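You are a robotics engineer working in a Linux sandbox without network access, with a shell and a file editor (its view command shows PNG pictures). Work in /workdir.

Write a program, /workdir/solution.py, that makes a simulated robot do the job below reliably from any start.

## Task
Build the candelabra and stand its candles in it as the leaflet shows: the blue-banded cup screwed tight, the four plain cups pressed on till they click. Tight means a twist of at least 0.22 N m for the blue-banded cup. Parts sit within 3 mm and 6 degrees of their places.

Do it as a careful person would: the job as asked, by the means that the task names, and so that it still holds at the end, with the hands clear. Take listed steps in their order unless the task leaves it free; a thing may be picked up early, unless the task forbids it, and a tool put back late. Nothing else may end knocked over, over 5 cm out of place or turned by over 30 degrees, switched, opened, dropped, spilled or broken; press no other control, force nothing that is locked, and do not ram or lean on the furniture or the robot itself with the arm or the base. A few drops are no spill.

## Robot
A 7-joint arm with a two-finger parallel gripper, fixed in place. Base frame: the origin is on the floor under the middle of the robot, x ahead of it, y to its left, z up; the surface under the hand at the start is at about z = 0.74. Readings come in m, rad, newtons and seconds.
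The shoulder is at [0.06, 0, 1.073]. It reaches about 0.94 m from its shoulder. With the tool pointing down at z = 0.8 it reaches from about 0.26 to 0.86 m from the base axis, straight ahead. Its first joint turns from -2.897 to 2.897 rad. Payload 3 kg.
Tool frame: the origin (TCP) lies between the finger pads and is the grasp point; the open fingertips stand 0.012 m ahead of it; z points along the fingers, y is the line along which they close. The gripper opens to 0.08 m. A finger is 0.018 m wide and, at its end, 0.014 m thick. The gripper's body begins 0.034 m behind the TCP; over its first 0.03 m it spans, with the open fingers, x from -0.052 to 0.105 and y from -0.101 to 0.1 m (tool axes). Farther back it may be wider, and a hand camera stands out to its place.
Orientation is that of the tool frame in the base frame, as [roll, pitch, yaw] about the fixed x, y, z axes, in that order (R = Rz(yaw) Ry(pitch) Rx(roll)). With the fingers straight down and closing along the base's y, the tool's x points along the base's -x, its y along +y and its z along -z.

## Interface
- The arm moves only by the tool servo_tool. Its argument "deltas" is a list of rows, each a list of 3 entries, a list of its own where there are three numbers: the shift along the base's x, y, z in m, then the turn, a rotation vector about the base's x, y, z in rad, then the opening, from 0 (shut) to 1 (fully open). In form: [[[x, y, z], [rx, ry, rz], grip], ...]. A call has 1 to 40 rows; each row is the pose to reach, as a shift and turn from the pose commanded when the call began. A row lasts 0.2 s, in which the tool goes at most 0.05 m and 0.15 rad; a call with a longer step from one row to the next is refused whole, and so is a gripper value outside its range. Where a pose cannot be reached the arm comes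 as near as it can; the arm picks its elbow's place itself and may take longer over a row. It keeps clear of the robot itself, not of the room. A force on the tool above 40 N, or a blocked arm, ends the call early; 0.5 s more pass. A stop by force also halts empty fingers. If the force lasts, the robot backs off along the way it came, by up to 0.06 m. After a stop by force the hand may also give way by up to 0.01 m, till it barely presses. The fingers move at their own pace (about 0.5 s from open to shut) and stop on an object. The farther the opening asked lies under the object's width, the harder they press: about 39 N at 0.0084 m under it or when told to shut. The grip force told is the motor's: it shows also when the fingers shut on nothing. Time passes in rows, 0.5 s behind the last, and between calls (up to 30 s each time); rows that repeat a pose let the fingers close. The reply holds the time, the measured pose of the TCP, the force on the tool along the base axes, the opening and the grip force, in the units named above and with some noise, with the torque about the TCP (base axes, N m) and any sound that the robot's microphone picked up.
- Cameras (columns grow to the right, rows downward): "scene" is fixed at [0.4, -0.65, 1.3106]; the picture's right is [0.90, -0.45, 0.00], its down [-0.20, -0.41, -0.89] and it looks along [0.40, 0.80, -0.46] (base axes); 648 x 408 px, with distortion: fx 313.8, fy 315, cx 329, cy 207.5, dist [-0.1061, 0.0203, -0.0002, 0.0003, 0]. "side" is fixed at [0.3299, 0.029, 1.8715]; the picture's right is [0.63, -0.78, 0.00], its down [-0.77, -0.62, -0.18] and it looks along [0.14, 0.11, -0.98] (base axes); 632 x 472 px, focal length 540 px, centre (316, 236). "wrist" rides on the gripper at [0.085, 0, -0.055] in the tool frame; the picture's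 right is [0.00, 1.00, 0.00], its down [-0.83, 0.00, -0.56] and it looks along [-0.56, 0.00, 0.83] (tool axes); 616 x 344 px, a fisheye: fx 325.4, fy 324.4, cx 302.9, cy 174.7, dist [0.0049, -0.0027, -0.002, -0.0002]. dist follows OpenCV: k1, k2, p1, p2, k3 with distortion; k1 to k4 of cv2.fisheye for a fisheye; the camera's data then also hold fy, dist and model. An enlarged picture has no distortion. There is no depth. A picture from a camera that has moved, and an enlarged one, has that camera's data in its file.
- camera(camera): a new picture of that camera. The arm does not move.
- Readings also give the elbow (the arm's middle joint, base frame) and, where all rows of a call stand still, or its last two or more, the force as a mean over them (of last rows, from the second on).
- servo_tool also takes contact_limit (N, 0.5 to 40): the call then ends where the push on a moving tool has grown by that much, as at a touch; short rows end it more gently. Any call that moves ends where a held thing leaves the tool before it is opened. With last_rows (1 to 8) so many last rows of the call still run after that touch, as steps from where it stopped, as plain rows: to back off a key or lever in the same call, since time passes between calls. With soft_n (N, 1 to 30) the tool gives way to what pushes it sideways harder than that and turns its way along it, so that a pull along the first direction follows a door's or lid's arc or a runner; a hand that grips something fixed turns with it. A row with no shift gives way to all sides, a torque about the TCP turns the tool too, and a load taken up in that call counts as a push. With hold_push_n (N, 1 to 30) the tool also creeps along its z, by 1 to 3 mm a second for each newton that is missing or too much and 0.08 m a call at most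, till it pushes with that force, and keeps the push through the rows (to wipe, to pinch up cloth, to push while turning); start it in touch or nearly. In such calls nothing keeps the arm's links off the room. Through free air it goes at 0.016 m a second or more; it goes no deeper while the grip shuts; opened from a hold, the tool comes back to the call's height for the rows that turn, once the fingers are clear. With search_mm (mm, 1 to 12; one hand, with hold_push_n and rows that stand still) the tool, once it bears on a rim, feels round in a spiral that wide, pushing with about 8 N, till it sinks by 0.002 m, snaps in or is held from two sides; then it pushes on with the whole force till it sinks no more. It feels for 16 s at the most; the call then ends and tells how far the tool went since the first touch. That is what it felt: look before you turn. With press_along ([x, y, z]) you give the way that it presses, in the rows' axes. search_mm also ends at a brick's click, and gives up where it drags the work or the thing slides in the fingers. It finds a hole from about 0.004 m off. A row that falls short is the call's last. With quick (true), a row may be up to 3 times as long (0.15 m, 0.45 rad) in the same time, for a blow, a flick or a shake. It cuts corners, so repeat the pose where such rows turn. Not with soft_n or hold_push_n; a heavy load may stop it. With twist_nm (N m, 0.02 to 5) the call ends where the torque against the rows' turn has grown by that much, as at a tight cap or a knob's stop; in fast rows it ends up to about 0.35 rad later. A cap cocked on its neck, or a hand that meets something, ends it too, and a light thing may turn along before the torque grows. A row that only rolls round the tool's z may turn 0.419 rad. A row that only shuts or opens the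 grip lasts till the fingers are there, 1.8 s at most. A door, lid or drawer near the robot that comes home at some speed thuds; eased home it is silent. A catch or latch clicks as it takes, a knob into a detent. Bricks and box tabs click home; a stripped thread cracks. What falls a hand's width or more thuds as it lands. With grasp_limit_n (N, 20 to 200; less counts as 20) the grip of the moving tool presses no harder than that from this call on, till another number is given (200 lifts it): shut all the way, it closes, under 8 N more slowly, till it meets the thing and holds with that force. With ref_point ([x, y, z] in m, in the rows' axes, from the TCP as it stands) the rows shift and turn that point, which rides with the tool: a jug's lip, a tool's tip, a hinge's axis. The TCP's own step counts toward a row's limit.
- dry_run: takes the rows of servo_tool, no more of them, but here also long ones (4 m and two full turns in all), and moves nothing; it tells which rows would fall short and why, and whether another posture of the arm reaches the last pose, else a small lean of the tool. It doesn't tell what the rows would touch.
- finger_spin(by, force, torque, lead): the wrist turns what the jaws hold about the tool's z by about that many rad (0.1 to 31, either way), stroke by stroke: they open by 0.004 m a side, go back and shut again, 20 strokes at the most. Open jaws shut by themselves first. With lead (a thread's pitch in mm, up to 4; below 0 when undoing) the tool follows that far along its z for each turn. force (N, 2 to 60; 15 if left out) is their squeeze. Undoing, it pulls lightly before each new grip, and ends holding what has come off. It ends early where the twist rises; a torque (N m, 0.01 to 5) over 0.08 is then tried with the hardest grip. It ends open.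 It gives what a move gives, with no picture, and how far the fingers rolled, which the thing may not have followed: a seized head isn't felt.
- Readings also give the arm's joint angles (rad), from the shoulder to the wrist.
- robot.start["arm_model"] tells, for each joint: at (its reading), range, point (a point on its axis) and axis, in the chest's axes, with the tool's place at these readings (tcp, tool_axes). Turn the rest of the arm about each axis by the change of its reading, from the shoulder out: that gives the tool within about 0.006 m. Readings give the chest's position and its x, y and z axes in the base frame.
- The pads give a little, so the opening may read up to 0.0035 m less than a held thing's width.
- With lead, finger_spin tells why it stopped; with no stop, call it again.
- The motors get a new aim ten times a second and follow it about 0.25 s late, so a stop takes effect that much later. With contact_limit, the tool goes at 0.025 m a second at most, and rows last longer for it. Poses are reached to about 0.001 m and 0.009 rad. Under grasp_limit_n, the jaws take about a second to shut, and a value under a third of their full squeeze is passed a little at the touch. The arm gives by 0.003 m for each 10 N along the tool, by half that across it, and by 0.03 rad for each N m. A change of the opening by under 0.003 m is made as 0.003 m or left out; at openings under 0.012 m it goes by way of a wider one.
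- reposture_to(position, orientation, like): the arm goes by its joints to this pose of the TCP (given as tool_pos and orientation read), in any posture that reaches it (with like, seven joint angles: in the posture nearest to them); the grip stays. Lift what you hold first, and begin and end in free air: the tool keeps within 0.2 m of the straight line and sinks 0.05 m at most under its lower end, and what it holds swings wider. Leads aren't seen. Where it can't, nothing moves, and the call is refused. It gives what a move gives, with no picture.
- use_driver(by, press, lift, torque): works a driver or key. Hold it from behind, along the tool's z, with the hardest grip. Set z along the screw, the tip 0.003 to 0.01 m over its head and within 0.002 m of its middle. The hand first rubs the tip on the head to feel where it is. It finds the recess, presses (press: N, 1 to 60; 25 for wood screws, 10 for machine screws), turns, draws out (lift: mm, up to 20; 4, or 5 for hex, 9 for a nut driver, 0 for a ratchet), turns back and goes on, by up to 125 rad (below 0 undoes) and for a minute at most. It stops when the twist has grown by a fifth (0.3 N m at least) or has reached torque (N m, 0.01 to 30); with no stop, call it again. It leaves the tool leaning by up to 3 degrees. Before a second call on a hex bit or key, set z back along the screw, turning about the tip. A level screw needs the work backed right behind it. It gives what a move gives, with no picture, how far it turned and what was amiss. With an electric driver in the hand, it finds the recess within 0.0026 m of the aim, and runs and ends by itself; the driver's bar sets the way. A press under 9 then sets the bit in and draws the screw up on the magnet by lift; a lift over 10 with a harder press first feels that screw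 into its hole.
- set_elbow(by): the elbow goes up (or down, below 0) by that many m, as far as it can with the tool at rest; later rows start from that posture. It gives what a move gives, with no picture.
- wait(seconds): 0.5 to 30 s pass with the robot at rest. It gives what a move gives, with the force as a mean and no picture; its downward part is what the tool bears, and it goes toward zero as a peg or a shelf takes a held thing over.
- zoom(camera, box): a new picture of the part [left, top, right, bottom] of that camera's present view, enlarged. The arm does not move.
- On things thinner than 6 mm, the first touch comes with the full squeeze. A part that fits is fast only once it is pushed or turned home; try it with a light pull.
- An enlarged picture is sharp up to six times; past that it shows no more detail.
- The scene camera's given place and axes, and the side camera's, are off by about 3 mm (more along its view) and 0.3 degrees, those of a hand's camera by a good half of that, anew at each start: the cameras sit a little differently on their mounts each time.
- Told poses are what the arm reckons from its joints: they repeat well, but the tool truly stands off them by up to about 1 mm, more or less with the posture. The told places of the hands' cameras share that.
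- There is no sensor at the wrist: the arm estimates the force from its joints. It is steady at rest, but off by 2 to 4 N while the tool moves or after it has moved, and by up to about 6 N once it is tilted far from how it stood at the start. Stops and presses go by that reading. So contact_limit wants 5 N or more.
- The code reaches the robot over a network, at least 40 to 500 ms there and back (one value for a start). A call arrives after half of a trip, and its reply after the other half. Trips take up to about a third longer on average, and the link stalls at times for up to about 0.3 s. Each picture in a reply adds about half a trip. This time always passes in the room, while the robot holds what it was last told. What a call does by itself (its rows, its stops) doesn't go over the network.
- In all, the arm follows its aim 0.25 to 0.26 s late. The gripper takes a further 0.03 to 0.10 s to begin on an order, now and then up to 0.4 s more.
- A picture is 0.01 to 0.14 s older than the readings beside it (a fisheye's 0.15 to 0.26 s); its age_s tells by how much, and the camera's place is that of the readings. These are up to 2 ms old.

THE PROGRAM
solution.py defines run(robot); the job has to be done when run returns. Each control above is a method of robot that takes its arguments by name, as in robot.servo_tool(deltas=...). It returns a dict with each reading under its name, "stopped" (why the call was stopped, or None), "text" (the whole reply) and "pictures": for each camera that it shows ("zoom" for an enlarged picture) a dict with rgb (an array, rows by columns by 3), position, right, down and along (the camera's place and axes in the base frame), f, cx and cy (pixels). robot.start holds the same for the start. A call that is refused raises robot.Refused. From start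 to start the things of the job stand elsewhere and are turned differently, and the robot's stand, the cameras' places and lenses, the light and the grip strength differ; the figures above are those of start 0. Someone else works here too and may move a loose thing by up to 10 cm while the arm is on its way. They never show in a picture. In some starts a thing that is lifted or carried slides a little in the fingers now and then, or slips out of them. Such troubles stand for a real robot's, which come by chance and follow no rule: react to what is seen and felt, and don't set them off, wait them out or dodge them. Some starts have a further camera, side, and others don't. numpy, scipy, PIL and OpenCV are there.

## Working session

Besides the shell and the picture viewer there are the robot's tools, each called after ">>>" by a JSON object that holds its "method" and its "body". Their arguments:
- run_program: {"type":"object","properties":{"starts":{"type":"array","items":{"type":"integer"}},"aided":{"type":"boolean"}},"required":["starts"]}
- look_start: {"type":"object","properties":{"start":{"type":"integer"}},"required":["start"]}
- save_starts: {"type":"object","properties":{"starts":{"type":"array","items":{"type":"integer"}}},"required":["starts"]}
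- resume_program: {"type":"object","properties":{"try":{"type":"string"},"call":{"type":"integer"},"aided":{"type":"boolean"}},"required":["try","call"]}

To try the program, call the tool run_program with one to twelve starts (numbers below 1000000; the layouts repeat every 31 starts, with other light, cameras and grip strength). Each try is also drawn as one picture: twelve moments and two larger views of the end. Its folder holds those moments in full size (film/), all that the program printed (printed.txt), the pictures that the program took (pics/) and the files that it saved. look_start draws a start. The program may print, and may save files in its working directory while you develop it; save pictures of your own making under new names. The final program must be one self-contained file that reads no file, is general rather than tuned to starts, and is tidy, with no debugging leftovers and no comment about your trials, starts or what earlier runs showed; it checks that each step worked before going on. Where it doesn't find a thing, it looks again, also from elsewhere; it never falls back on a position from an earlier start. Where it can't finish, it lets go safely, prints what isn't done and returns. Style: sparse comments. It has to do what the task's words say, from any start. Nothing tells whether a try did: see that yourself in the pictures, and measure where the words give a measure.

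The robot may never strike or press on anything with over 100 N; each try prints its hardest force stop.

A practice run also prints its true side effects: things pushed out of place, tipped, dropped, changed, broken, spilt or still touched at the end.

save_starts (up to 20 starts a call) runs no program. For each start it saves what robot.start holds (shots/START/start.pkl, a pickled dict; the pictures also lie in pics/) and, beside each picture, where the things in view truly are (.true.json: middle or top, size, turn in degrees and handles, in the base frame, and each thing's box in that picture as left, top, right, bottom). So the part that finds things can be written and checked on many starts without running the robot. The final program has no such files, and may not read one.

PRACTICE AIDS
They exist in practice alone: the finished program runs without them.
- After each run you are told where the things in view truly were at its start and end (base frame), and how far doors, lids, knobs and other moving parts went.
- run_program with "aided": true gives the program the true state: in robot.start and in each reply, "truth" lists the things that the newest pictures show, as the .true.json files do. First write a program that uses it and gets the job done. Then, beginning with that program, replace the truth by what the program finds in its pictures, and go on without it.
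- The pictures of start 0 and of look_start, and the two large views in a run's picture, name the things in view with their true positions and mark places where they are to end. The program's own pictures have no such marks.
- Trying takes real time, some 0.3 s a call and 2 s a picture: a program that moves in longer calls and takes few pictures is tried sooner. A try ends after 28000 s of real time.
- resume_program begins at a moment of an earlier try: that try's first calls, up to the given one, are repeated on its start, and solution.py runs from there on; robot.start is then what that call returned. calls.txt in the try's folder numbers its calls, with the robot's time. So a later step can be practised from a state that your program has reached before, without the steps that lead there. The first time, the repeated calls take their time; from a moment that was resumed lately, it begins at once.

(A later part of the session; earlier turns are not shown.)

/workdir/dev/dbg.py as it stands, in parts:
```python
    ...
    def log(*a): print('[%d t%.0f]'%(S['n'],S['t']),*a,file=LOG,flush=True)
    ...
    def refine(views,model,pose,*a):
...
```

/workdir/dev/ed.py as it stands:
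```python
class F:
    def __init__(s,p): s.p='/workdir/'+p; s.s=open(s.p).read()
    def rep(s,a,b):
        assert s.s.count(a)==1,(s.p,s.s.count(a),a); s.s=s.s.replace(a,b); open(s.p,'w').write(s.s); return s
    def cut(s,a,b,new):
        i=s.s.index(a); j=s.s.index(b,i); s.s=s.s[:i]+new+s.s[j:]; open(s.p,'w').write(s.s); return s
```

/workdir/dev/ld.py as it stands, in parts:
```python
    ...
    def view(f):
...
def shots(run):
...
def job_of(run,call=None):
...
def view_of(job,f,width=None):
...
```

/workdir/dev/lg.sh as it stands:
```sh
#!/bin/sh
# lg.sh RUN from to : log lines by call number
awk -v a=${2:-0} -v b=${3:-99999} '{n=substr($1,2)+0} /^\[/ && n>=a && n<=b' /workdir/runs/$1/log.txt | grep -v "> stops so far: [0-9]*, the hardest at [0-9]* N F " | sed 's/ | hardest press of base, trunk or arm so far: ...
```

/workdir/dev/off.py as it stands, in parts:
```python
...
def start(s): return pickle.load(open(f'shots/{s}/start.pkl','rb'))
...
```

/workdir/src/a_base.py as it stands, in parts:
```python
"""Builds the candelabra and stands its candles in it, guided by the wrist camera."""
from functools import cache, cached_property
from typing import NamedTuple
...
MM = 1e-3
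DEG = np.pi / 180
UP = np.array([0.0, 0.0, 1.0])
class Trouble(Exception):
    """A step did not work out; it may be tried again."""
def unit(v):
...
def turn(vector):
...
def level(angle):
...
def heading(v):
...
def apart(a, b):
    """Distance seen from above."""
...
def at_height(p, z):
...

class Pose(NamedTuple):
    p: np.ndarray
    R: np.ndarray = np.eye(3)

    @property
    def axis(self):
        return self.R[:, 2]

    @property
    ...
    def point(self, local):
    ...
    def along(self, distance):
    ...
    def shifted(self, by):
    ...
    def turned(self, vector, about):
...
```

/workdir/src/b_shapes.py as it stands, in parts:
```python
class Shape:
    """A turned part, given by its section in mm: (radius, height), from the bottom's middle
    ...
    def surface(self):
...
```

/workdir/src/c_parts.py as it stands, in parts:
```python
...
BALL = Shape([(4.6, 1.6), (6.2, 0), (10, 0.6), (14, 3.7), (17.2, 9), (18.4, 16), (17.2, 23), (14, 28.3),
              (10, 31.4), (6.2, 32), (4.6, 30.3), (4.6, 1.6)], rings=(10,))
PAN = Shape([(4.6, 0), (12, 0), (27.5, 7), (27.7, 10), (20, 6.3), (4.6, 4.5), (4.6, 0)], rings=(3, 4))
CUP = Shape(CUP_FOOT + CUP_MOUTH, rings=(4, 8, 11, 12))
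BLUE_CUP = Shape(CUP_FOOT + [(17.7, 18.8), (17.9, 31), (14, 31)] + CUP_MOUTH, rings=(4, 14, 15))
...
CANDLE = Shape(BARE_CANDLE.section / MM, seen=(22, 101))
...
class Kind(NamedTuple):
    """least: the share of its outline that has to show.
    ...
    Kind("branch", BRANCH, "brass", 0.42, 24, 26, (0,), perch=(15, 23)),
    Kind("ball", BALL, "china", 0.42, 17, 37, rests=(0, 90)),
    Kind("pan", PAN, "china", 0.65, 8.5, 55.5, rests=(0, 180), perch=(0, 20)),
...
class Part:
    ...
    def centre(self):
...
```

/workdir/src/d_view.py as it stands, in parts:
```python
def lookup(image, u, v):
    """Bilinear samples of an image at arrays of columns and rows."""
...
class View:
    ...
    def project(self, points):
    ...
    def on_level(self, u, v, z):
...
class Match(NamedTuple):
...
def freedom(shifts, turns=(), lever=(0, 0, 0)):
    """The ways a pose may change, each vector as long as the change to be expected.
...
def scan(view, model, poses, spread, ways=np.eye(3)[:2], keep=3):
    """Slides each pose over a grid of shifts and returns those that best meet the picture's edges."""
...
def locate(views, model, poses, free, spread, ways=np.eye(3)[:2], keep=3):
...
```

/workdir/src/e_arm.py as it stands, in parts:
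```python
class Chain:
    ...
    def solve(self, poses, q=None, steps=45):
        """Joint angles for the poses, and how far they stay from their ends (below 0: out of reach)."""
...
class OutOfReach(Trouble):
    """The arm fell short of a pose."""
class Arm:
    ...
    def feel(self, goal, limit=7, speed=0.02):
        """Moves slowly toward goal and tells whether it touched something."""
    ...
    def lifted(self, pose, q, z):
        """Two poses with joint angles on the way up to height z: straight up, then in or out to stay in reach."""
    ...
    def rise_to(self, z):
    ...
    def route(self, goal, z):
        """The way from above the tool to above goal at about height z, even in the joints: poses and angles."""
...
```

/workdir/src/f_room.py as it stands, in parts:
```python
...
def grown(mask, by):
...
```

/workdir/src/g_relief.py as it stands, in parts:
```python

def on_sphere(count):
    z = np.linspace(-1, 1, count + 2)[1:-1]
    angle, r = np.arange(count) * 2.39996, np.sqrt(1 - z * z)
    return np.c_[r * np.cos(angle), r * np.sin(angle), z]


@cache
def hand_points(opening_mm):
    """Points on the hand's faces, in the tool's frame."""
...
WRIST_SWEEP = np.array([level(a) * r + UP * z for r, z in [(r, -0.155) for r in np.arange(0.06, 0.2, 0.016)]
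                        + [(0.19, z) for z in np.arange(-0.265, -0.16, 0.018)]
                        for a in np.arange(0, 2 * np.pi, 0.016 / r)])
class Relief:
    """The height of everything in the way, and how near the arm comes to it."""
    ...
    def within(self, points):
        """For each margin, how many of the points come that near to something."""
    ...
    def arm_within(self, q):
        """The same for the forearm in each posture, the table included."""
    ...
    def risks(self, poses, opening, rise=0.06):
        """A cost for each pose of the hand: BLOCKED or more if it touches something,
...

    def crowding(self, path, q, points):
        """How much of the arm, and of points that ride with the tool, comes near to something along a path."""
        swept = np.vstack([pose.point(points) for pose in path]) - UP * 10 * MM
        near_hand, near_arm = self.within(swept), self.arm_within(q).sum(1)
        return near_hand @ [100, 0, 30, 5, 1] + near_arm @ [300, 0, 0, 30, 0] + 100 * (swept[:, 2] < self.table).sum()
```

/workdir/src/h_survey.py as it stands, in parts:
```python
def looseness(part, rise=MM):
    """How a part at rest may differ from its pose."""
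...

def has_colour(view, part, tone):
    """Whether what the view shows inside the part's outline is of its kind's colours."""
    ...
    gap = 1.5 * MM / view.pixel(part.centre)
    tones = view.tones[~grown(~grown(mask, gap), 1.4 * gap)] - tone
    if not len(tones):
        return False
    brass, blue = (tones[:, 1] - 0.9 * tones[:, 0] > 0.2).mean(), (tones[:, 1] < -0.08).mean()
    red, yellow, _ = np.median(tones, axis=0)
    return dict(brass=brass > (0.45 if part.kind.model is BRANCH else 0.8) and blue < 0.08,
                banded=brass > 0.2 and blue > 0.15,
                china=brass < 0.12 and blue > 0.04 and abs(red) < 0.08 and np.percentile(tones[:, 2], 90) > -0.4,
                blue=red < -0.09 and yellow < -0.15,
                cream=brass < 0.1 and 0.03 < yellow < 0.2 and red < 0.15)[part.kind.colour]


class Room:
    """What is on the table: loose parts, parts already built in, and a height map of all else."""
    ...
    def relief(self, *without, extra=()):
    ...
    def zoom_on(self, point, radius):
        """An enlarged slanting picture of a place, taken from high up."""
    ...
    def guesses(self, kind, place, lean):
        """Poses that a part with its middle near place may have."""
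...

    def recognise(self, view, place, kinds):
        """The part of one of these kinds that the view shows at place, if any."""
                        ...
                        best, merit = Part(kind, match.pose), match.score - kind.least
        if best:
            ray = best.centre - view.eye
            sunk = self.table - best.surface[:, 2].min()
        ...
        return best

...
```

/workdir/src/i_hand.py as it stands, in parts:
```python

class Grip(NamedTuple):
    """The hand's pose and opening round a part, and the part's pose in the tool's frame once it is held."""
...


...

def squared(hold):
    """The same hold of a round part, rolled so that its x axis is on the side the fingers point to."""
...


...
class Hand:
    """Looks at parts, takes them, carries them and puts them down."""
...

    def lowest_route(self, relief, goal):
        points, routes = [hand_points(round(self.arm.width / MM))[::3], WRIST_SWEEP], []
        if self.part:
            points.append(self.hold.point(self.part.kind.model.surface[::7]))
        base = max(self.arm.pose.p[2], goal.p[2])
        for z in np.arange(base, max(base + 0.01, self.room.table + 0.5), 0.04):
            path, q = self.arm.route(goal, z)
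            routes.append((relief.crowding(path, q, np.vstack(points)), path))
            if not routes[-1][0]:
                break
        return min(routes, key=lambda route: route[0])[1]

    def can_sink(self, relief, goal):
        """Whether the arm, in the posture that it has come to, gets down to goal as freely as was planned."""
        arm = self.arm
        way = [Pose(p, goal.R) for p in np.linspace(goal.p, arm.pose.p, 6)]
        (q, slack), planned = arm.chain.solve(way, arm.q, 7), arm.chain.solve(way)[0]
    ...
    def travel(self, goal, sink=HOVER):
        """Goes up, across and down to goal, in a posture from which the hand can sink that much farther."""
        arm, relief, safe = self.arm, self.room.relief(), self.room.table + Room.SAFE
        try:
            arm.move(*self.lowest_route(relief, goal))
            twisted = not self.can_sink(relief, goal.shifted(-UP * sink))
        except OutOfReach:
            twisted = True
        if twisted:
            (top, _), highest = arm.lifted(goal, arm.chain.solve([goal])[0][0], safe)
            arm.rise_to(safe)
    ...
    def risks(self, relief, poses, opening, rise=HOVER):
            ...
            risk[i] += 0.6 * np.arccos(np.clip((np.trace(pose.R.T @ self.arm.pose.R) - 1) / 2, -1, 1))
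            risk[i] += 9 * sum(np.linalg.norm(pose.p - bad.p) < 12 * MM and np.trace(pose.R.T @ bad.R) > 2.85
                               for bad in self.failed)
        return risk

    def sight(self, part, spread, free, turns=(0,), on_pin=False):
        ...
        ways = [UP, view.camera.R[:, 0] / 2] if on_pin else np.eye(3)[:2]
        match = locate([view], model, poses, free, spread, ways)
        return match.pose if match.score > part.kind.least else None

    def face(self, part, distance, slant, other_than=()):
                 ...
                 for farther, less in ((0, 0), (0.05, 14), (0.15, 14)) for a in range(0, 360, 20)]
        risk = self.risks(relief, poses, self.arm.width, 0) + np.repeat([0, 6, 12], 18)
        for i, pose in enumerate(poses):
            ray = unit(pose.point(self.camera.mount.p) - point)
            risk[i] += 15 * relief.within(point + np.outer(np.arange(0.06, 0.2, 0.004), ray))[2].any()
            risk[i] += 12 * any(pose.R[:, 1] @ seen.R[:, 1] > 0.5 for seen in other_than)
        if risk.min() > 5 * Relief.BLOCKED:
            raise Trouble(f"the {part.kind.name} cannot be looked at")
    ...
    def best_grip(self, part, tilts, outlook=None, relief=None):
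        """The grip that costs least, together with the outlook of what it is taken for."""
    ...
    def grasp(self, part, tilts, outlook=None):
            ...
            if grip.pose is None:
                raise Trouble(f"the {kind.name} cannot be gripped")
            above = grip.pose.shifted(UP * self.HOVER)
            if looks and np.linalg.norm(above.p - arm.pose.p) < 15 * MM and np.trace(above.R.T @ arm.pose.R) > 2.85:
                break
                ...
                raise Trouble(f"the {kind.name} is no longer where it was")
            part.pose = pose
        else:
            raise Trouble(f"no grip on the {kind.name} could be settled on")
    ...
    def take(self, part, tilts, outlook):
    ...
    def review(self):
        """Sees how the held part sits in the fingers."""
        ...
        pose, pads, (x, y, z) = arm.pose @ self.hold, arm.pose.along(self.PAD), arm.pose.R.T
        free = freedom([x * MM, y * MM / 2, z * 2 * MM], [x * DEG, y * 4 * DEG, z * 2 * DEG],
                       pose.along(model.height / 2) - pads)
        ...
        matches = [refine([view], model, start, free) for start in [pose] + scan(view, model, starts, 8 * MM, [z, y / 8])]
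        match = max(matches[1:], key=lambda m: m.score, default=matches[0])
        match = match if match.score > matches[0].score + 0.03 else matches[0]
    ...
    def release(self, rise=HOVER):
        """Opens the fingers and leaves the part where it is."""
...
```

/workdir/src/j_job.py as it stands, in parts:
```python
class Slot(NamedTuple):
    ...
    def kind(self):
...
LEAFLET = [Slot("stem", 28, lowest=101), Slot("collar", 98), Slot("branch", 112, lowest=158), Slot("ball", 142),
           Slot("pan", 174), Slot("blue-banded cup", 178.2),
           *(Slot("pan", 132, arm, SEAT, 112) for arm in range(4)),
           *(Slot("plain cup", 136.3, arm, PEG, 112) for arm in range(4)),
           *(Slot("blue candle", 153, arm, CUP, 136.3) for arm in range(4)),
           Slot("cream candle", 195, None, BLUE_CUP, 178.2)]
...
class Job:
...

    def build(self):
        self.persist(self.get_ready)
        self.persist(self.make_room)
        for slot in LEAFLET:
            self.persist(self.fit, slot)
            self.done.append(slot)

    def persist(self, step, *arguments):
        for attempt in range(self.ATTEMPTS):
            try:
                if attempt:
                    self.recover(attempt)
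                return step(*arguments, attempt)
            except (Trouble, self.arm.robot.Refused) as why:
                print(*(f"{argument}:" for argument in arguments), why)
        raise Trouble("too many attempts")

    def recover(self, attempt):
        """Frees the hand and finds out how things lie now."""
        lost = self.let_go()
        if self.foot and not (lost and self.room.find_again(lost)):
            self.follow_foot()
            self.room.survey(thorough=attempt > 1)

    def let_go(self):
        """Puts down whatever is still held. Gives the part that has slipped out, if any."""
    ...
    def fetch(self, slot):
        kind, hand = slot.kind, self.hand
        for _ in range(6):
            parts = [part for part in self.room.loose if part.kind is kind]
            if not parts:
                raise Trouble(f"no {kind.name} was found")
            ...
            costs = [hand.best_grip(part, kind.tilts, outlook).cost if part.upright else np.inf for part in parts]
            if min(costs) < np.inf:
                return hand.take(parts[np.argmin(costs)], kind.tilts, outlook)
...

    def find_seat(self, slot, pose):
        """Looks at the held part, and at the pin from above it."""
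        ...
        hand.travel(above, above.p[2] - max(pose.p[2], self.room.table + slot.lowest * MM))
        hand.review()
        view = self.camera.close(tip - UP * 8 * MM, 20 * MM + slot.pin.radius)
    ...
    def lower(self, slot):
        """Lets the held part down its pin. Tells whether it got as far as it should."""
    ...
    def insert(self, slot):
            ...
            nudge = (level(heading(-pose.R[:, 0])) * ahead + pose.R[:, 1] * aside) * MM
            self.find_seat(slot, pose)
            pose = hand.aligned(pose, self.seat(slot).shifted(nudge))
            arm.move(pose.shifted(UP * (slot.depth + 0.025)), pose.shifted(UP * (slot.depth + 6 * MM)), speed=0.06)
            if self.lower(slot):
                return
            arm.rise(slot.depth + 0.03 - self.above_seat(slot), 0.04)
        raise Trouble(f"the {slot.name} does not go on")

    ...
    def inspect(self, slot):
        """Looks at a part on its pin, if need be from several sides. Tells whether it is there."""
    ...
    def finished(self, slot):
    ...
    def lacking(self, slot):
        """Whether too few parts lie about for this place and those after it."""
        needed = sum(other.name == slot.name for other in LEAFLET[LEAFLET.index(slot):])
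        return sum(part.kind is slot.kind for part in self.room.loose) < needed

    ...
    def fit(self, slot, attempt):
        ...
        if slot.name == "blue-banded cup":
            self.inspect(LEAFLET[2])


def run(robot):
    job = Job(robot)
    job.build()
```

View /workdir/pics/t.png

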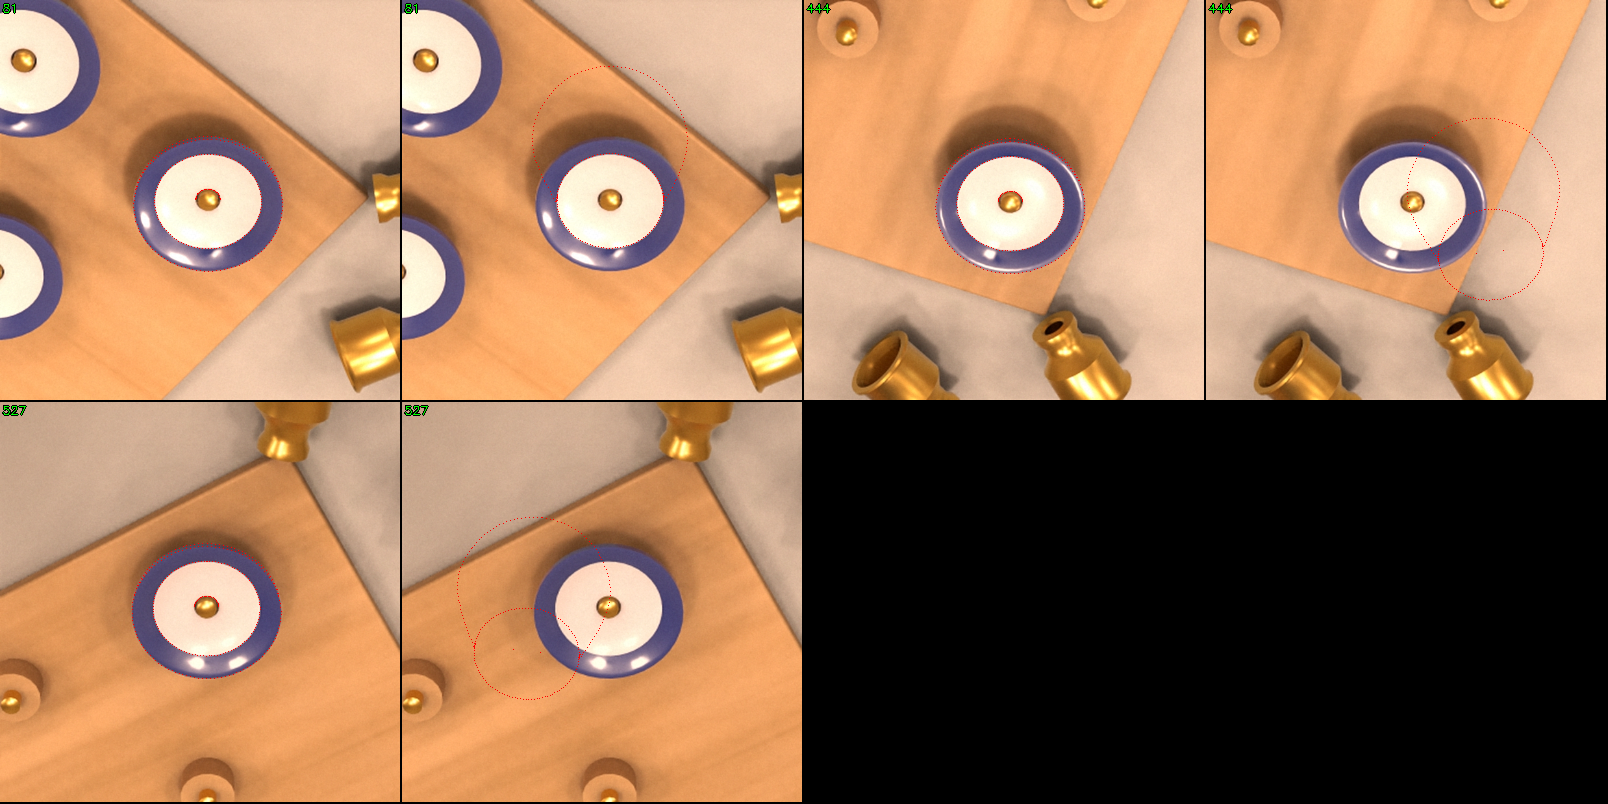

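```bash
cd /workdir
python - <<'E'
import sys; sys.path.insert(0,'dev')
from ed import F
F('src/a_base.py').rep('''class Pose(NamedTuple):''','''def on_sphere(count):
    """Evenly spread directions, from straight down to straight up."""
    z = np.linspace(-1, 1, count + 2)[1:-1]
    angle, r = np.arange(count) * 2.39996, np.sqrt(1 - z * z)
    return np.c_[r * np.cos(angle), r * np.sin(angle), z]


class Pose(NamedTuple):''')
F('src/g_relief.py').cut('def on_sphere','@cache','')
F('src/c_parts.py').rep('''PAN = Shape(''','''GLOBE = Shape([(18.4 * np.sin(a), 18.4 - 18.4 * np.cos(a)) for a in np.linspace(0, np.pi, 25)])
PAN = Shape(''').rep('Kind("ball", BALL, "china", 0.42, 17, 37, rests=(0, 90))','Kind("ball", BALL, "china", 0.4, 17, 37, rests=(0, 90))')
F('src/h_survey.py').rep('''def has_colour(''','''def bore(view, centre):
    """The ball's pose at centre. Its axis is the one about which its pattern repeats seven times."""
    axes, spots, toward = on_sphere(4000)[2000:], on_sphere(1000), unit(view.eye - centre)
    spots = spots[spots @ toward > 0.4]
    twins = spots @ turn(axes * 2 * np.pi / 7)
    here, there = (lookup(view.tones, *view.project(centre + d * GLOBE.radius))[..., 2] for d in (spots, twins))
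    here, there = (np.tanh((light - np.median(here)) / (here.std() + 0.05)) for light in (here, there))
    both = (twins @ toward > 0.4) * (np.abs(axes @ spots.T) < 0.95)
    likeness = (here * there * both).sum(1) / np.sqrt((here ** 2 * both).sum(1) * (there ** 2 * both).sum(1) + 100)
    axis = axes[likeness.argmax()]
    axes = turn(UP * heading(axis)) @ turn([0, np.arccos(axis[2]) * (axis[2] < 0.97), 0])
    return Match(Pose(centre - axes[:, 2] * BALL.height / 2, axes), likeness.max())


def find_ball(view, centre, spread):
    starts = scan(view, GLOBE, [Pose(centre - UP * GLOBE.radius)], spread)
    globes = [refine([view], GLOBE, start, freedom(np.diag([5, 5, 1]) * MM)) for start in starts]
    matches = [bore(view, globe.pose.along(GLOBE.radius)) for globe in globes if globe.score > 0.4]
    return max(matches, key=lambda m: m.score, default=Match(Pose(centre), 0.0))


def has_colour(''')
E
cat > dev/t11.py <<'E'
exec(open('dev/ld.py').read())
import re
for run in ['030_start3','029_start0','029_start2','030_start1','030_start4','030_start5']:
    job=job_of(run); sh=shots(run); room=job.room; ball=[p for p in room.loose if p.kind.name=='ball'][0]
    last=int(open(f'runs/{run}/log.txt').read().split('SURVEY')[0].split('[')[-1].split()[0]); others=[]
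    for n,f in sh.items():
        if 'zoom' not in f or n<10 or n>last: continue
        v=view_of(job,f,.08); r,c=v.rgb.shape[:2]; place=v.on_level(np.array(c/2.),np.array(r/2.),room.table+.03)
        isb=apart(place,ball.centre)<.025
        m=find_ball(v,at_height(place,room.table+.017),.018)
        if isb: print(run,n,'ball %.2f lean %.0f'%(m.score,m.pose.lean/DEG),(m.pose.p-ball.pose.p)*1e3,end=' ')
        else: others.append(round(float(m.score),2))
    print(sorted(others)[-4:])
E
python dev/t11.py
```

```text
030_start3 108 ball 0.86 lean 0 [ 0.57  0.02 -0.23] [0.0, 0.41, 0.45, 0.5]
029_start0 99 ball 0.87 lean 0 [-1.8  -0.54  0.82] [0.0, 0.41, 0.48, 0.54]
029_start2 96 ball 0.78 lean 0 [-0.63 -1.37  0.55] [0.0, 0.0, 0.38, 0.56]
030_start1 96 ball 0.85 lean 0 [-1.06 -0.3   1.01] [0.0, 0.0, 0.4, 0.5]
030_start4 108 ball 0.85 lean 0 [0.15 0.51 0.54] [0.37, 0.37, 0.44, 0.5]
030_start5 99 ball 0.83 lean 0 [-0.36 -0.16  0.56] [0.0, 0.38, 0.39, 0.5]
```

```bash
cd /workdir && python - <<'E'
import sys; sys.path.insert(0,'dev')
from ed import F
F('src/h_survey.py').cut('def bore(','def find_ball','''def bore(view, centre):
    """The ball's pose at centre. Its axis is the one about which its pattern repeats seven times."""
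    axes, spots, toward = on_sphere(4000)[2000:], on_sphere(1000), unit(view.eye - centre)
    spots = spots[spots @ toward > 0.4]

    def likeness(angle):
        twins = spots @ turn(axes * angle)
        a, b = (lookup(view.tones, *view.project(centre + d * GLOBE.radius))[..., 2] for d in (spots, twins))
        a, b = (np.tanh((light - np.median(a)) / (a.std() + 0.05)) for light in (a, b))
        both = (twins @ toward > 0.4) * (np.abs(axes @ spots.T) < 0.95)
        return (a * b * both).sum(1) / np.sqrt((a * a * both).sum(1) * (b * b * both).sum(1) + 100)

    scores = likeness(2 * np.pi / 7) - np.maximum(likeness(np.pi / 7), 0)
    axis = axes[scores.argmax()]
    R = turn(UP * heading(axis)) @ turn([0, np.arccos(axis[2]) * (axis[2] < 0.97), 0])
    return Match(Pose(centre - R[:, 2] * BALL.height / 2, R), scores.max())


''')
E
cat >> dev/t11.py <<'E'
    for l in open(f'runs/{run}/log.txt'):
        m=re.match(r'\[(\d+) .*sight ball \S+ \((\S+) (\S+) (\S+)\) lean (\S+)@(\S+)',l)
        if not m: continue
        n,x,y,z,le,hd=map(float,m.groups()); v=view_of(job,sh[n],.08)
        c=np.array([x,y,z+740])*MM+turn(UP*hd*DEG)@turn([0,le*DEG,0])@UP*.016
        if z>50: continue
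        c[2]=room.table+.017; m=find_ball(v,c+[.005,.005,0],.012); print('  %d:%.2f/%.0f'%(n,m.score,m.pose.lean/DEG),end='')
    print()
E
python dev/t11.py
```

```text
030_start3 108 ball 0.86 lean 0 [ 0.57  0.02 -0.23] [0.0, 0.0, 0.14, 0.18]
  207:0.76/0  282:0.63/89  296:0.59/88  310:0.66/69  448:0.68/68  622:0.68/90  775:0.59/86  926:0.63/66  1088:0.68/70  1236:0.80/47  1387:0.75/0
029_start0 99 ball 0.87 lean 0 [-1.8  -0.54  0.82] [0.0, 0.03, 0.18, 0.27]
  334:0.82/0
029_start2 96 ball 0.78 lean 0 [-0.63 -1.37  0.55] [0.0, 0.0, 0.11, 0.27]
  416:0.75/0
030_start1 96 ball 0.85 lean 0 [-1.06 -0.3   1.01] [0.0, 0.0, 0.0, 0.21]
  158:0.70/0  256:0.73/0
030_start4 108 ball 0.85 lean 0 [0.15 0.51 0.54] [0.0, 0.09, 0.14, 0.26]
  183:0.77/0  887:0.80/0
030_start5 99 ball 0.83 lean 0 [-0.36 -0.16  0.56] [0.0, 0.0, 0.07, 0.18]
  256:0.72/0
```

```bash
cd /workdir && python - <<'E'
import sys; sys.path.insert(0,'dev')
from ed import F
f=F('src/h_survey.py')
f.cut('''    tones = view.tones[~grown''','''    brass, blue =''','''    mask = ~grown(~grown(mask, gap), 1.4 * gap)
    if not mask.any():
        return False
    tones, glare = view.tones[mask] - tone, (view.rgb[mask].max(1) > 248).mean() > 0.2
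''')
f.rep('''china=brass < 0.12 and blue > 0.04 and abs(red) < 0.08 and np.percentile(tones[:, 2], 90) > -0.4,''',
 '''china=brass < 0.12 and blue > 0.04 and (glare or abs(red) < 0.1 and light > -0.4),''')
f.rep('''    red, yellow, _ = np.median(tones, axis=0)
''','''    (red, yellow), light = np.median(tones[:, :2], axis=0), np.percentile(tones[:, 2], 90)
''')
f.rep('''cream=brass < 0.1 and 0.03 < yellow < 0.2 and red < 0.15)''','''cream=brass < 0.1 and blue < 0.3 and (glare or 0.03 < yellow < 0.2 and red < 0.15))''')
f.cut('''    def recognise(''','''        if best:
''','''    def matches(self, view, place, kind, lean):
        if kind.model is BALL:
            return [find_ball(view, at_height(place, self.table + 17 * MM), 0.02)]
        starts = scan(view, kind.model, self.guesses(kind, place, lean), 0.045 if kind.model is CANDLE and lean else 0.018)
        return [refine([view], kind.model, start, looseness(Part(kind, start), 3 * MM)) for start in starts]

    def recognise(self, view, place, kinds):
        """The part of one of these kinds that the view shows at place, if any."""
        best, merit = None, 0.0
        for kind in kinds:
            for lean in kind.rests + (76, 100, 55, 115) * (kind.model in (CUP, BLUE_CUP)):
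                if merit > 0.17 and lean not in kind.rests or lean and (kind.model is BALL or merit and kind.model is CANDLE):
                    continue
                for match in self.matches(view, place, kind, lean):
                    if match.score - kind.least > merit and has_colour(view, Part(kind, match.pose), self.plan.tone):
                        best, merit = Part(kind, match.pose), match.score - kind.least
''')

f=F('src/i_hand.py')
f.rep('''class Grip(NamedTuple):''','''class Misjudged(Trouble):
    """From close by, a part turns out to stand or lie otherwise than was thought."""


class Grip(NamedTuple):''')
f.cut('''    def lowest_route''','''    def can_sink''','''    def lowest_route(self, relief, goal):
        points, routes = hand_points(round(self.arm.width / MM))[::3], []
        if self.part:
            points = np.vstack([points, self.hold.point(self.part.kind.model.surface[::7])])
        base = max(self.arm.pose.p[2], goal.p[2])
        for z in np.arange(base, max(base + 0.01, self.room.table + 0.5), 0.04):
            path, q = self.arm.route(goal, z)
            if relief.passable(path, q, points):
                routes.append((relief.crowding(path, q, np.vstack([points, WRIST_SWEEP])), path))
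                if not routes[-1][0]:
                    break
        if not routes:
            raise OutOfReach("there is no free way")
        return min(routes, key=lambda route: route[0])[1]

''')
f.rep('''        arm, relief, safe = self.arm, self.room.relief(), self.room.table + Room.SAFE
''','''        arm, relief, safe = self.arm, self.room.relief(), self.room.table + Room.SAFE
        (q,), (slack,) = arm.chain.solve([goal])
        if slack < 0:
            raise OutOfReach("the place is out of reach")
''').rep("arm.lifted(goal, arm.chain.solve([goal])[0][0], safe)","arm.lifted(goal, q, safe)")
f.rep('''            risk[i] += 9 * sum(np.linalg.norm(pose.p - bad.p) < 12 * MM and np.trace(pose.R.T @ bad.R) > 2.85
                               for bad in self.failed)
''','''            failures = sum(apart(pose.p, bad.p) < 12 * MM and alike(pose, bad) for bad in self.failed)
            risk[i] += min(9 * failures, 15)
''')
f.rep('''def squared(hold):''','''def alike(a, b):
    """Whether two poses are turned about the same way."""
    return np.trace(a.R.T @ b.R) > 2.85


def squared(hold):''').rep("and np.trace(above.R.T @ arm.pose.R) > 2.85:","and alike(above, arm.pose):")
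f.rep('''        match = locate([view], model, poses, free, spread, ways)
''','''        if model is BALL and not on_pin:
            match = find_ball(view, part.centre, spread)
        else:
            match = locate([view], model, poses, free, spread, ways)
''')
f.rep('''        risk = self.risks(relief, poses, self.arm.width, 0) + np.repeat([0, 6, 12], 18)
''','''        risk = self.risks(relief, poses, self.arm.width, 0)
        risk = np.where(risk < Relief.BLOCKED, risk + np.repeat([0, 6, 12], 18), np.inf)
''').rep("if risk.min() > 5 * Relief.BLOCKED:","if risk.min() == np.inf:")
f.rep('''            part.pose = pose
        else:''','''            part.pose, earlier = pose, part.pose
            if abs(pose.axis @ earlier.axis) < 0.9:
                raise Misjudged(f"the {kind.name} has rolled over")
        else:''')
f.cut('''        free = freedom([x * MM, y''','''        match = max(matches[1:]''','''        free = freedom([x * MM, y * MM / 2, z * 2 * MM], [x * DEG * (3 if model is PAN else 1), y * 4 * DEG, z * 2 * DEG],
                       pose.along(model.height / 2) - pads)
        starts = [pose.turned((y * pitch + x * roll) * DEG, pads) for pitch in (0, -3, 3, -6, 6, -10, 10, -15, 15, -22, 22)
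                  for roll in ((0, -4, 4, -8, 8) if model is PAN else (0,))]
        matches = [refine([view], model, start, free) for start in [pose] + scan(view, model, starts, 8 * MM, [z, y / 8])]
''')

f=F('src/g_relief.py')
f.rep('''    def crowding(''','''    def passable(self, path, q, points):
        """Whether the arm, and points that ride with the tool, touch nothing once the path has left its start."""
        away = np.array([apart(pose.p, path[0].p) > 5 * MM for pose in path])
        swept = np.array([pose.point(points) for pose in path])
        return not (self.within(swept)[0] + self.arm_within(q)[0])[away].any()

    def crowding(''')

f=F('src/j_job.py')
f.cut('''    def find_seat(''','''        hand.review()''','''    def lookout(self, slot, pose, tip):
        """A pose over the seat from which the camera sees past the held part to the pin's tip."""
        hand, ahead = self.hand, level(heading(-pose.R[:, 0]))
        held = hand.hold.point(slot.kind.model.surface[::5])
        shifts = [ahead * a + pose.R[:, 1] * b for a in np.arange(-1, 5) * 0.015 for b in (0, -0.025, 0.025, -0.045, 0.045)]
        poses = [pose.shifted(UP * (slot.depth + 0.04) + shift) for shift in shifts]
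        risk = self.room.relief().risks(poses, self.arm.width, 0)
        cost = np.where(risk < Relief.BLOCKED, risk + 100 * np.linalg.norm(shifts, axis=1), np.inf)
        for i, above in enumerate(poses):
            eye = above.point(self.camera.mount.p)
            gap = np.linalg.norm(np.cross(above.point(held) - eye, unit(tip - eye)), axis=1).min()
            cost[i] += 4 * max(0, 15 - gap / MM)
        if cost.min() == np.inf:
            raise Trouble(f"the place for the {slot.name} cannot be looked at")
        return poses[cost.argmin()]

    def find_seat(self, slot, pose):
        """Looks at the held part, and at the pin from above it."""
        hand, seat = self.hand, self.seat(slot)
        pin = Part(Kind("pin", slot.pin, "", 0.4), seat.shifted(UP * (slot.pin_height - slot.height) * MM))
        tip = pin.pose.along(slot.pin.height)
        above = self.lookout(slot, pose, tip)
        hand.travel(above, above.p[2] - max(pose.p[2], self.room.table + slot.lowest * MM))
''')
f.rep('''            self.find_seat(slot, pose)
''','''            hand.failed.append(pose)
            self.find_seat(slot, pose)
''').rep('''            if self.lower(slot):
                return
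''','''            if self.lower(slot):
                hand.failed.pop()
                return
''')
f.rep('''        for _ in range(6):
            parts = [part for part in self.room.loose if part.kind is kind]
''','''        for _ in range(8):
            parts = [part for part in self.room.loose if part.kind is kind]
''').cut('''            if min(costs) < np.inf:''','''        raise Trouble(f"the {kind.name} cannot be gripped")''','''            with suppress(Misjudged):
                if min(costs) < np.inf:
                    return hand.take(parts[np.argmin(costs)], kind.tilts, outlook)
                parts.sort(key=lambda part: hand.best_grip(part, Hand.TURNING).cost)
                if not any(map(self.bring_on, parts)) and not any(map(self.unblock, parts)):
                    break
''')
F('src/a_base.py').rep("from functools","from contextlib import suppress\nfrom functools")
f.rep('''        needed = sum(other.name == slot.name for other in LEAFLET[LEAFLET.index(slot):])
''','''        needed = sum(other.name == slot.name and other not in self.done for other in LEAFLET)
''').rep('"""Whether too few parts lie about for this place and those after it."""','"""Whether too few parts lie about for this place and the like ones still to be filled."""')
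f.cut('''    def build(self):''','''    def persist''','''    def build(self):
        self.persist(self.get_ready)
        self.persist(self.make_room)
        for _ in range(3):
            for slot in LEAFLET:
                if slot not in self.done:
                    self.persist(self.fit, slot)
                    self.done.append(slot)
            self.persist(self.look_over)
            if len(self.done) == len(LEAFLET):
                return

    def leave(self):
        """Lets go of what is held and takes the hand up and away."""
        with suppress(Trouble, self.arm.robot.Refused):
            self.let_go()
        with suppress(Trouble, self.arm.robot.Refused):
            if self.hand.part:
                self.arm.feel(self.arm.pose.shifted(-UP * Room.SAFE), 6)
                self.hand.release()
            self.arm.rise_to((self.room.table or self.arm.pose.p[2]) + Room.SAFE)

''')
f.cut('''def run(robot):''','''    job.build()''','''    def look_over(self, attempt):
        """A last look from above. Candles that do not show in their places are inspected, or done again."""
        self.arm.rise_to(self.room.table + Room.SAFE)
        view = self.room.zoom_on(self.foot.pose.along(0.2), 0.13)
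        for slot in LEAFLET[-5:]:
            match = view and refine([view], CANDLE, self.placed[slot].pose, freedom(np.eye(3) * MM))
            if not (match and match.score > 0.5 or self.inspect(slot) and self.finished(slot)):
                self.done.remove(slot)


def run(robot):
    job = Job(robot)
    try:
        job.build()
    except Trouble as why:
        print("Giving up:", why)
    finally:
        job.leave()
        missing = [str(slot) for slot in LEAFLET if slot not in job.done]
        print("Not done: " + ", ".join(missing) if missing else "The candelabra is built and its candles stand.")
''')
s=open('src/j_job.py').read(); s=s[:s.rindex('    job.build()')].rstrip('\n')+'\n' if s.rstrip().endswith('job.build()') else s
s=s.replace('''            self.inspect(LEAFLET[2])


    def look_over''','''            self.inspect(LEAFLET[2])

    def look_over''')
open('src/j_job.py','w').write(s)
E
tail -50 src/j_job.py
```

```text
            self.lower(slot)
        else:
            self.arm.rise(slot.depth + 0.03 - self.above_seat(slot), 0.04)
            self.insert(slot)

    def fit(self, slot, attempt):
        """Brings one part into its place, makes it fast there, and checks it."""
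        clicks = self.arm.clicks
        if "cup" not in slot.name:
            self.fast.add(slot)
        if attempt and self.lacking(slot) and self.inspect(slot):
            if self.finished(slot):
                return
            self.retake(slot)
        else:
            self.enter(slot, None)
            self.fetch(slot)
            self.insert(slot)
        try:
            if slot.name == "blue-banded cup" and self.screw() or slot.name == "plain cup" and self.press(clicks):
                self.fast.add(slot)
        finally:
            part = self.hand.release()
            part.pose = Pose(self.seat(slot).p, turn(UP * heading(part.pose.R[:, 0])))
            self.enter(slot, part)
        if not (self.inspect(slot) and self.finished(slot)):
            raise Trouble("it is not home yet")
        if slot.name == "blue-banded cup":
            self.inspect(LEAFLET[2])

    def look_over(self, attempt):
        """A last look from above. Candles that do not show in their places are inspected, or done again."""
        self.arm.rise_to(self.room.table + Room.SAFE)
        view = self.room.zoom_on(self.foot.pose.along(0.2), 0.13)
        for slot in LEAFLET[-5:]:
            match = view and refine([view], CANDLE, self.placed[slot].pose, freedom(np.eye(3) * MM))
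            if not (match and match.score > 0.5 or self.inspect(slot) and self.finished(slot)):
                self.done.remove(slot)


def run(robot):
    job = Job(robot)
    try:
        job.build()
    except Trouble as why:
        print("Giving up:", why)
    finally:
        job.leave()
        missing = [str(slot) for slot in LEAFLET if slot not in job.done]
        print("Not done: " + ", ".join(missing) if missing else "The candelabra is built and its candles stand.")
```

```bash
cd /workdir && for r in 029_start0 029_start2 030_start1 030_start3 030_start4 030_start5; do echo $r; python - $r <<'E'
import sys,re
L=[l for l in open(f'/workdir/runs/{sys.argv[1]}/log.txt')]
out=[];cur=None
for l in L:
    m=re.search(r'lowered (\w+) (\S+)',l)
    if m: cur=[m.group(2)]
    if cur is not None and '<servo_tool>' in l and 'touch' not in l:
        f=re.search(r'F \[(.*?)\] z(\S+)',l); cur.append('%s%.0f/%s'%('*' if 'snap' in l else '',float(f.group(1).split()[2]),f.group(2)))
    m=re.search(r'sight plain cup (\S+) \(\S+ \S+ (\S+)\) lean (\S+)@',l)
    if m and cur and len(cur)>1: print('  ',' '.join(cur),'| seen',m.groups()); cur=None
    if 'done' in l: cur=None
E
done; W=260 dev/lg.sh 030_start4 920 950 | grep -v "review\|sight\|shut"
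```

```text
029_start0
   0.6 12/163.7 14/163.3 *18/162.4 4/162.4 | seen ('0.96', '135.8', '0.2')
   0.7 11/164.4 16/164.2 *16/163.5 4/163.5 | seen ('0.97', '136.4', '0.1')
   0.7 10/164.5 13/164.3 *16/163.5 4/163.5 | seen ('0.97', '136.2', '0.0')
   0.7 10/164.4 14/164.3 19/163.9 *20/163.2 4/163.3 | seen ('0.96', '136.2', '0.3')
029_start2
   0.9 12/164.3 14/164.2 17/164.1 *20/163.0 4/163.0 1/163.0 1/215.8 1/251.5 | seen ('0.96', '136.8', '0.1')
   0.8 11/165.9 14/165.8 17/165.7 *20/164.8 4/164.8 2/164.2 0/219.2 1/251.0 | seen ('0.95', '136.5', '0.1')
   1.0 12/163.7 14/163.6 16/163.5 *20/162.4 4/162.4 2/161.7 2/216.7 2/251.1 | seen ('0.97', '136.5', '0.3')
   1.1 11/165.1 15/165.0 18/164.8 *19/163.9 2/163.9 2/163.9 0/218.3 2/250.9 | seen ('0.96', '136.5', '0.0')
030_start1
   0.5 12/164.7 13/164.6 17/164.5 *20/163.6 2/163.7 | seen ('0.97', '137.1', '0.3')
   0.5 13/165.1 14/165.0 19/164.8 *21/163.9 4/164.0 | seen ('0.95', '137.1', '0.3')
   0.5 10/164.5 15/164.3 17/164.2 *22/163.1 2/163.2 | seen ('0.92', '136.5', '0.3')
   0.7 11/164.4 15/164.3 17/164.2 *21/163.2 1/163.2 | seen ('0.95', '136.6', '0.3')
030_start3
   0.7 12/163.8 14/163.8 17/163.6 *21/162.6 4/162.7 | seen ('0.92', '136.4', '0.3')
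   0.7 11/164.8 14/164.7 16/164.6 *21/163.6 3/163.6 | seen ('0.93', '136.6', '0.3')
   0.8 12/163.7 14/163.6 16/163.5 *20/162.6 4/162.6 | seen ('0.94', '137.0', '0.4')
   0.7 12/164.1 14/164.0 18/163.8 *18/163.0 4/163.0 | seen ('0.96', '137.0', '0.3')
030_start4
   1.1 11/164.6 15/164.8 15/164.7 *20/163.3 5/163.4 1/163.4 -1/217.0 1/251.2 | seen ('0.97', '136.2', '0.2')
   0.9 10/164.0 15/163.9 *20/163.7 4/163.0 -0/163.0 -1/215.8 1/252.2 | seen ('0.87', '135.8', '0.2')
   1.4 10/163.2 14/163.0 *16/161.8 4/161.9 -0/161.9 0/215.0 -0/252.4 -0/419.9 -0/251.2 | seen ('0.91', '136.0', '0.1')
   0.9 12/163.5 13/163.4 18/163.2 *19/162.4 4/162.5 0/161.6 0/216.5 -1/251.5 | seen ('0.95', '136.0', '0.2')
030_start5
   1.2 13/162.7 14/162.6 18/162.4 *20/161.8 4/161.8 | seen ('0.92', '135.7', '0.1')
   1.7 13/163.6 13/163.5 17/163.4 *20/162.3 4/162.4 | seen ('0.95', '135.9', '0.1')
   1.7 12/163.9 16/163.8 16/163.7 *20/162.6 3/162.7 | seen ('0.95', '135.4', '0.0')
   1.4 12/163.5 14/163.5 17/163.3 *20/162.4 3/162.4 | seen ('0.95', '135.9', '0.1')
[920 t1830] == done fit pan in the middle  real 928 cpu 252
[926 t1847] GRASP blue-banded cup (431.8 493.5 36.7) f45 t-0 w35.3 26N q [ 1.   0.7 -0.   1.9  0.   0.5  0.1]
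[930 t1854] seat 0.75 (578.6 353.7 178.0) lean 0.0@0 [0.2 0.5 0. ]
[931 t1857] lower from (578.7 354.2 195.9) lean 0.7@-148
[932 t1860]   <servo_tool> stopped in row 11: touch F [ 2.5 -0.4  0.2] z212.1 w35.3 
[932 t1860] lowered True 5.4 (578.6 353.4 183.4) lean 0.7@-148 F [ 2.5 -0.4  0.2]
[933 t1901]   <finger_spin> fingers rolled: 10.001 | strokes: 5 F [ 0.4 -1.1 -0.2] z209.7 w54.1 [ 0.8  0.4 -0.3  1.9  0.1  0.9  0.2]
[935 t1945]   <finger_spin> fingers rolled: 10.001 | strokes: 5 F [ 2.6  0.2 -0.3] z207.8 w54.7 [ 0.5  0.4  0.1  1.9 -0.1  0.9 -0.5]
[937 t1974]   <finger_spin> fingers rolled: 5.445 | strokes: 4 | stopped: the twist at the wrist rose to the torque asked for F [ 1.1  0.5 -1.5] z206.3 w55.1 [ 0.5  0.4  0.1  1.9 -0.1  0.8  0.4]
[939 t1991]   <finger_spin> fingers rolled: 0.297 | strokes: 2 | stopped: the twist at the wrist rose to the torque asked for F [ 0.8 -0.1  0.5] z206.5 w55.0 [ 0.3  0.4  0.3  1.9 -0.1  0.8 -0.8]
[939 t1991] RELEASE (578.5 353.6 206.5) f86 t2 part (578.6 355.4 177.8) lean 2.3@-96 w55.0 q [ 0.3  0.4  0.3  1.9 -0.1  0.8 -0.8]
[948 t2007] == done fit blue-banded cup in the middle  real 1031 cpu 258
```

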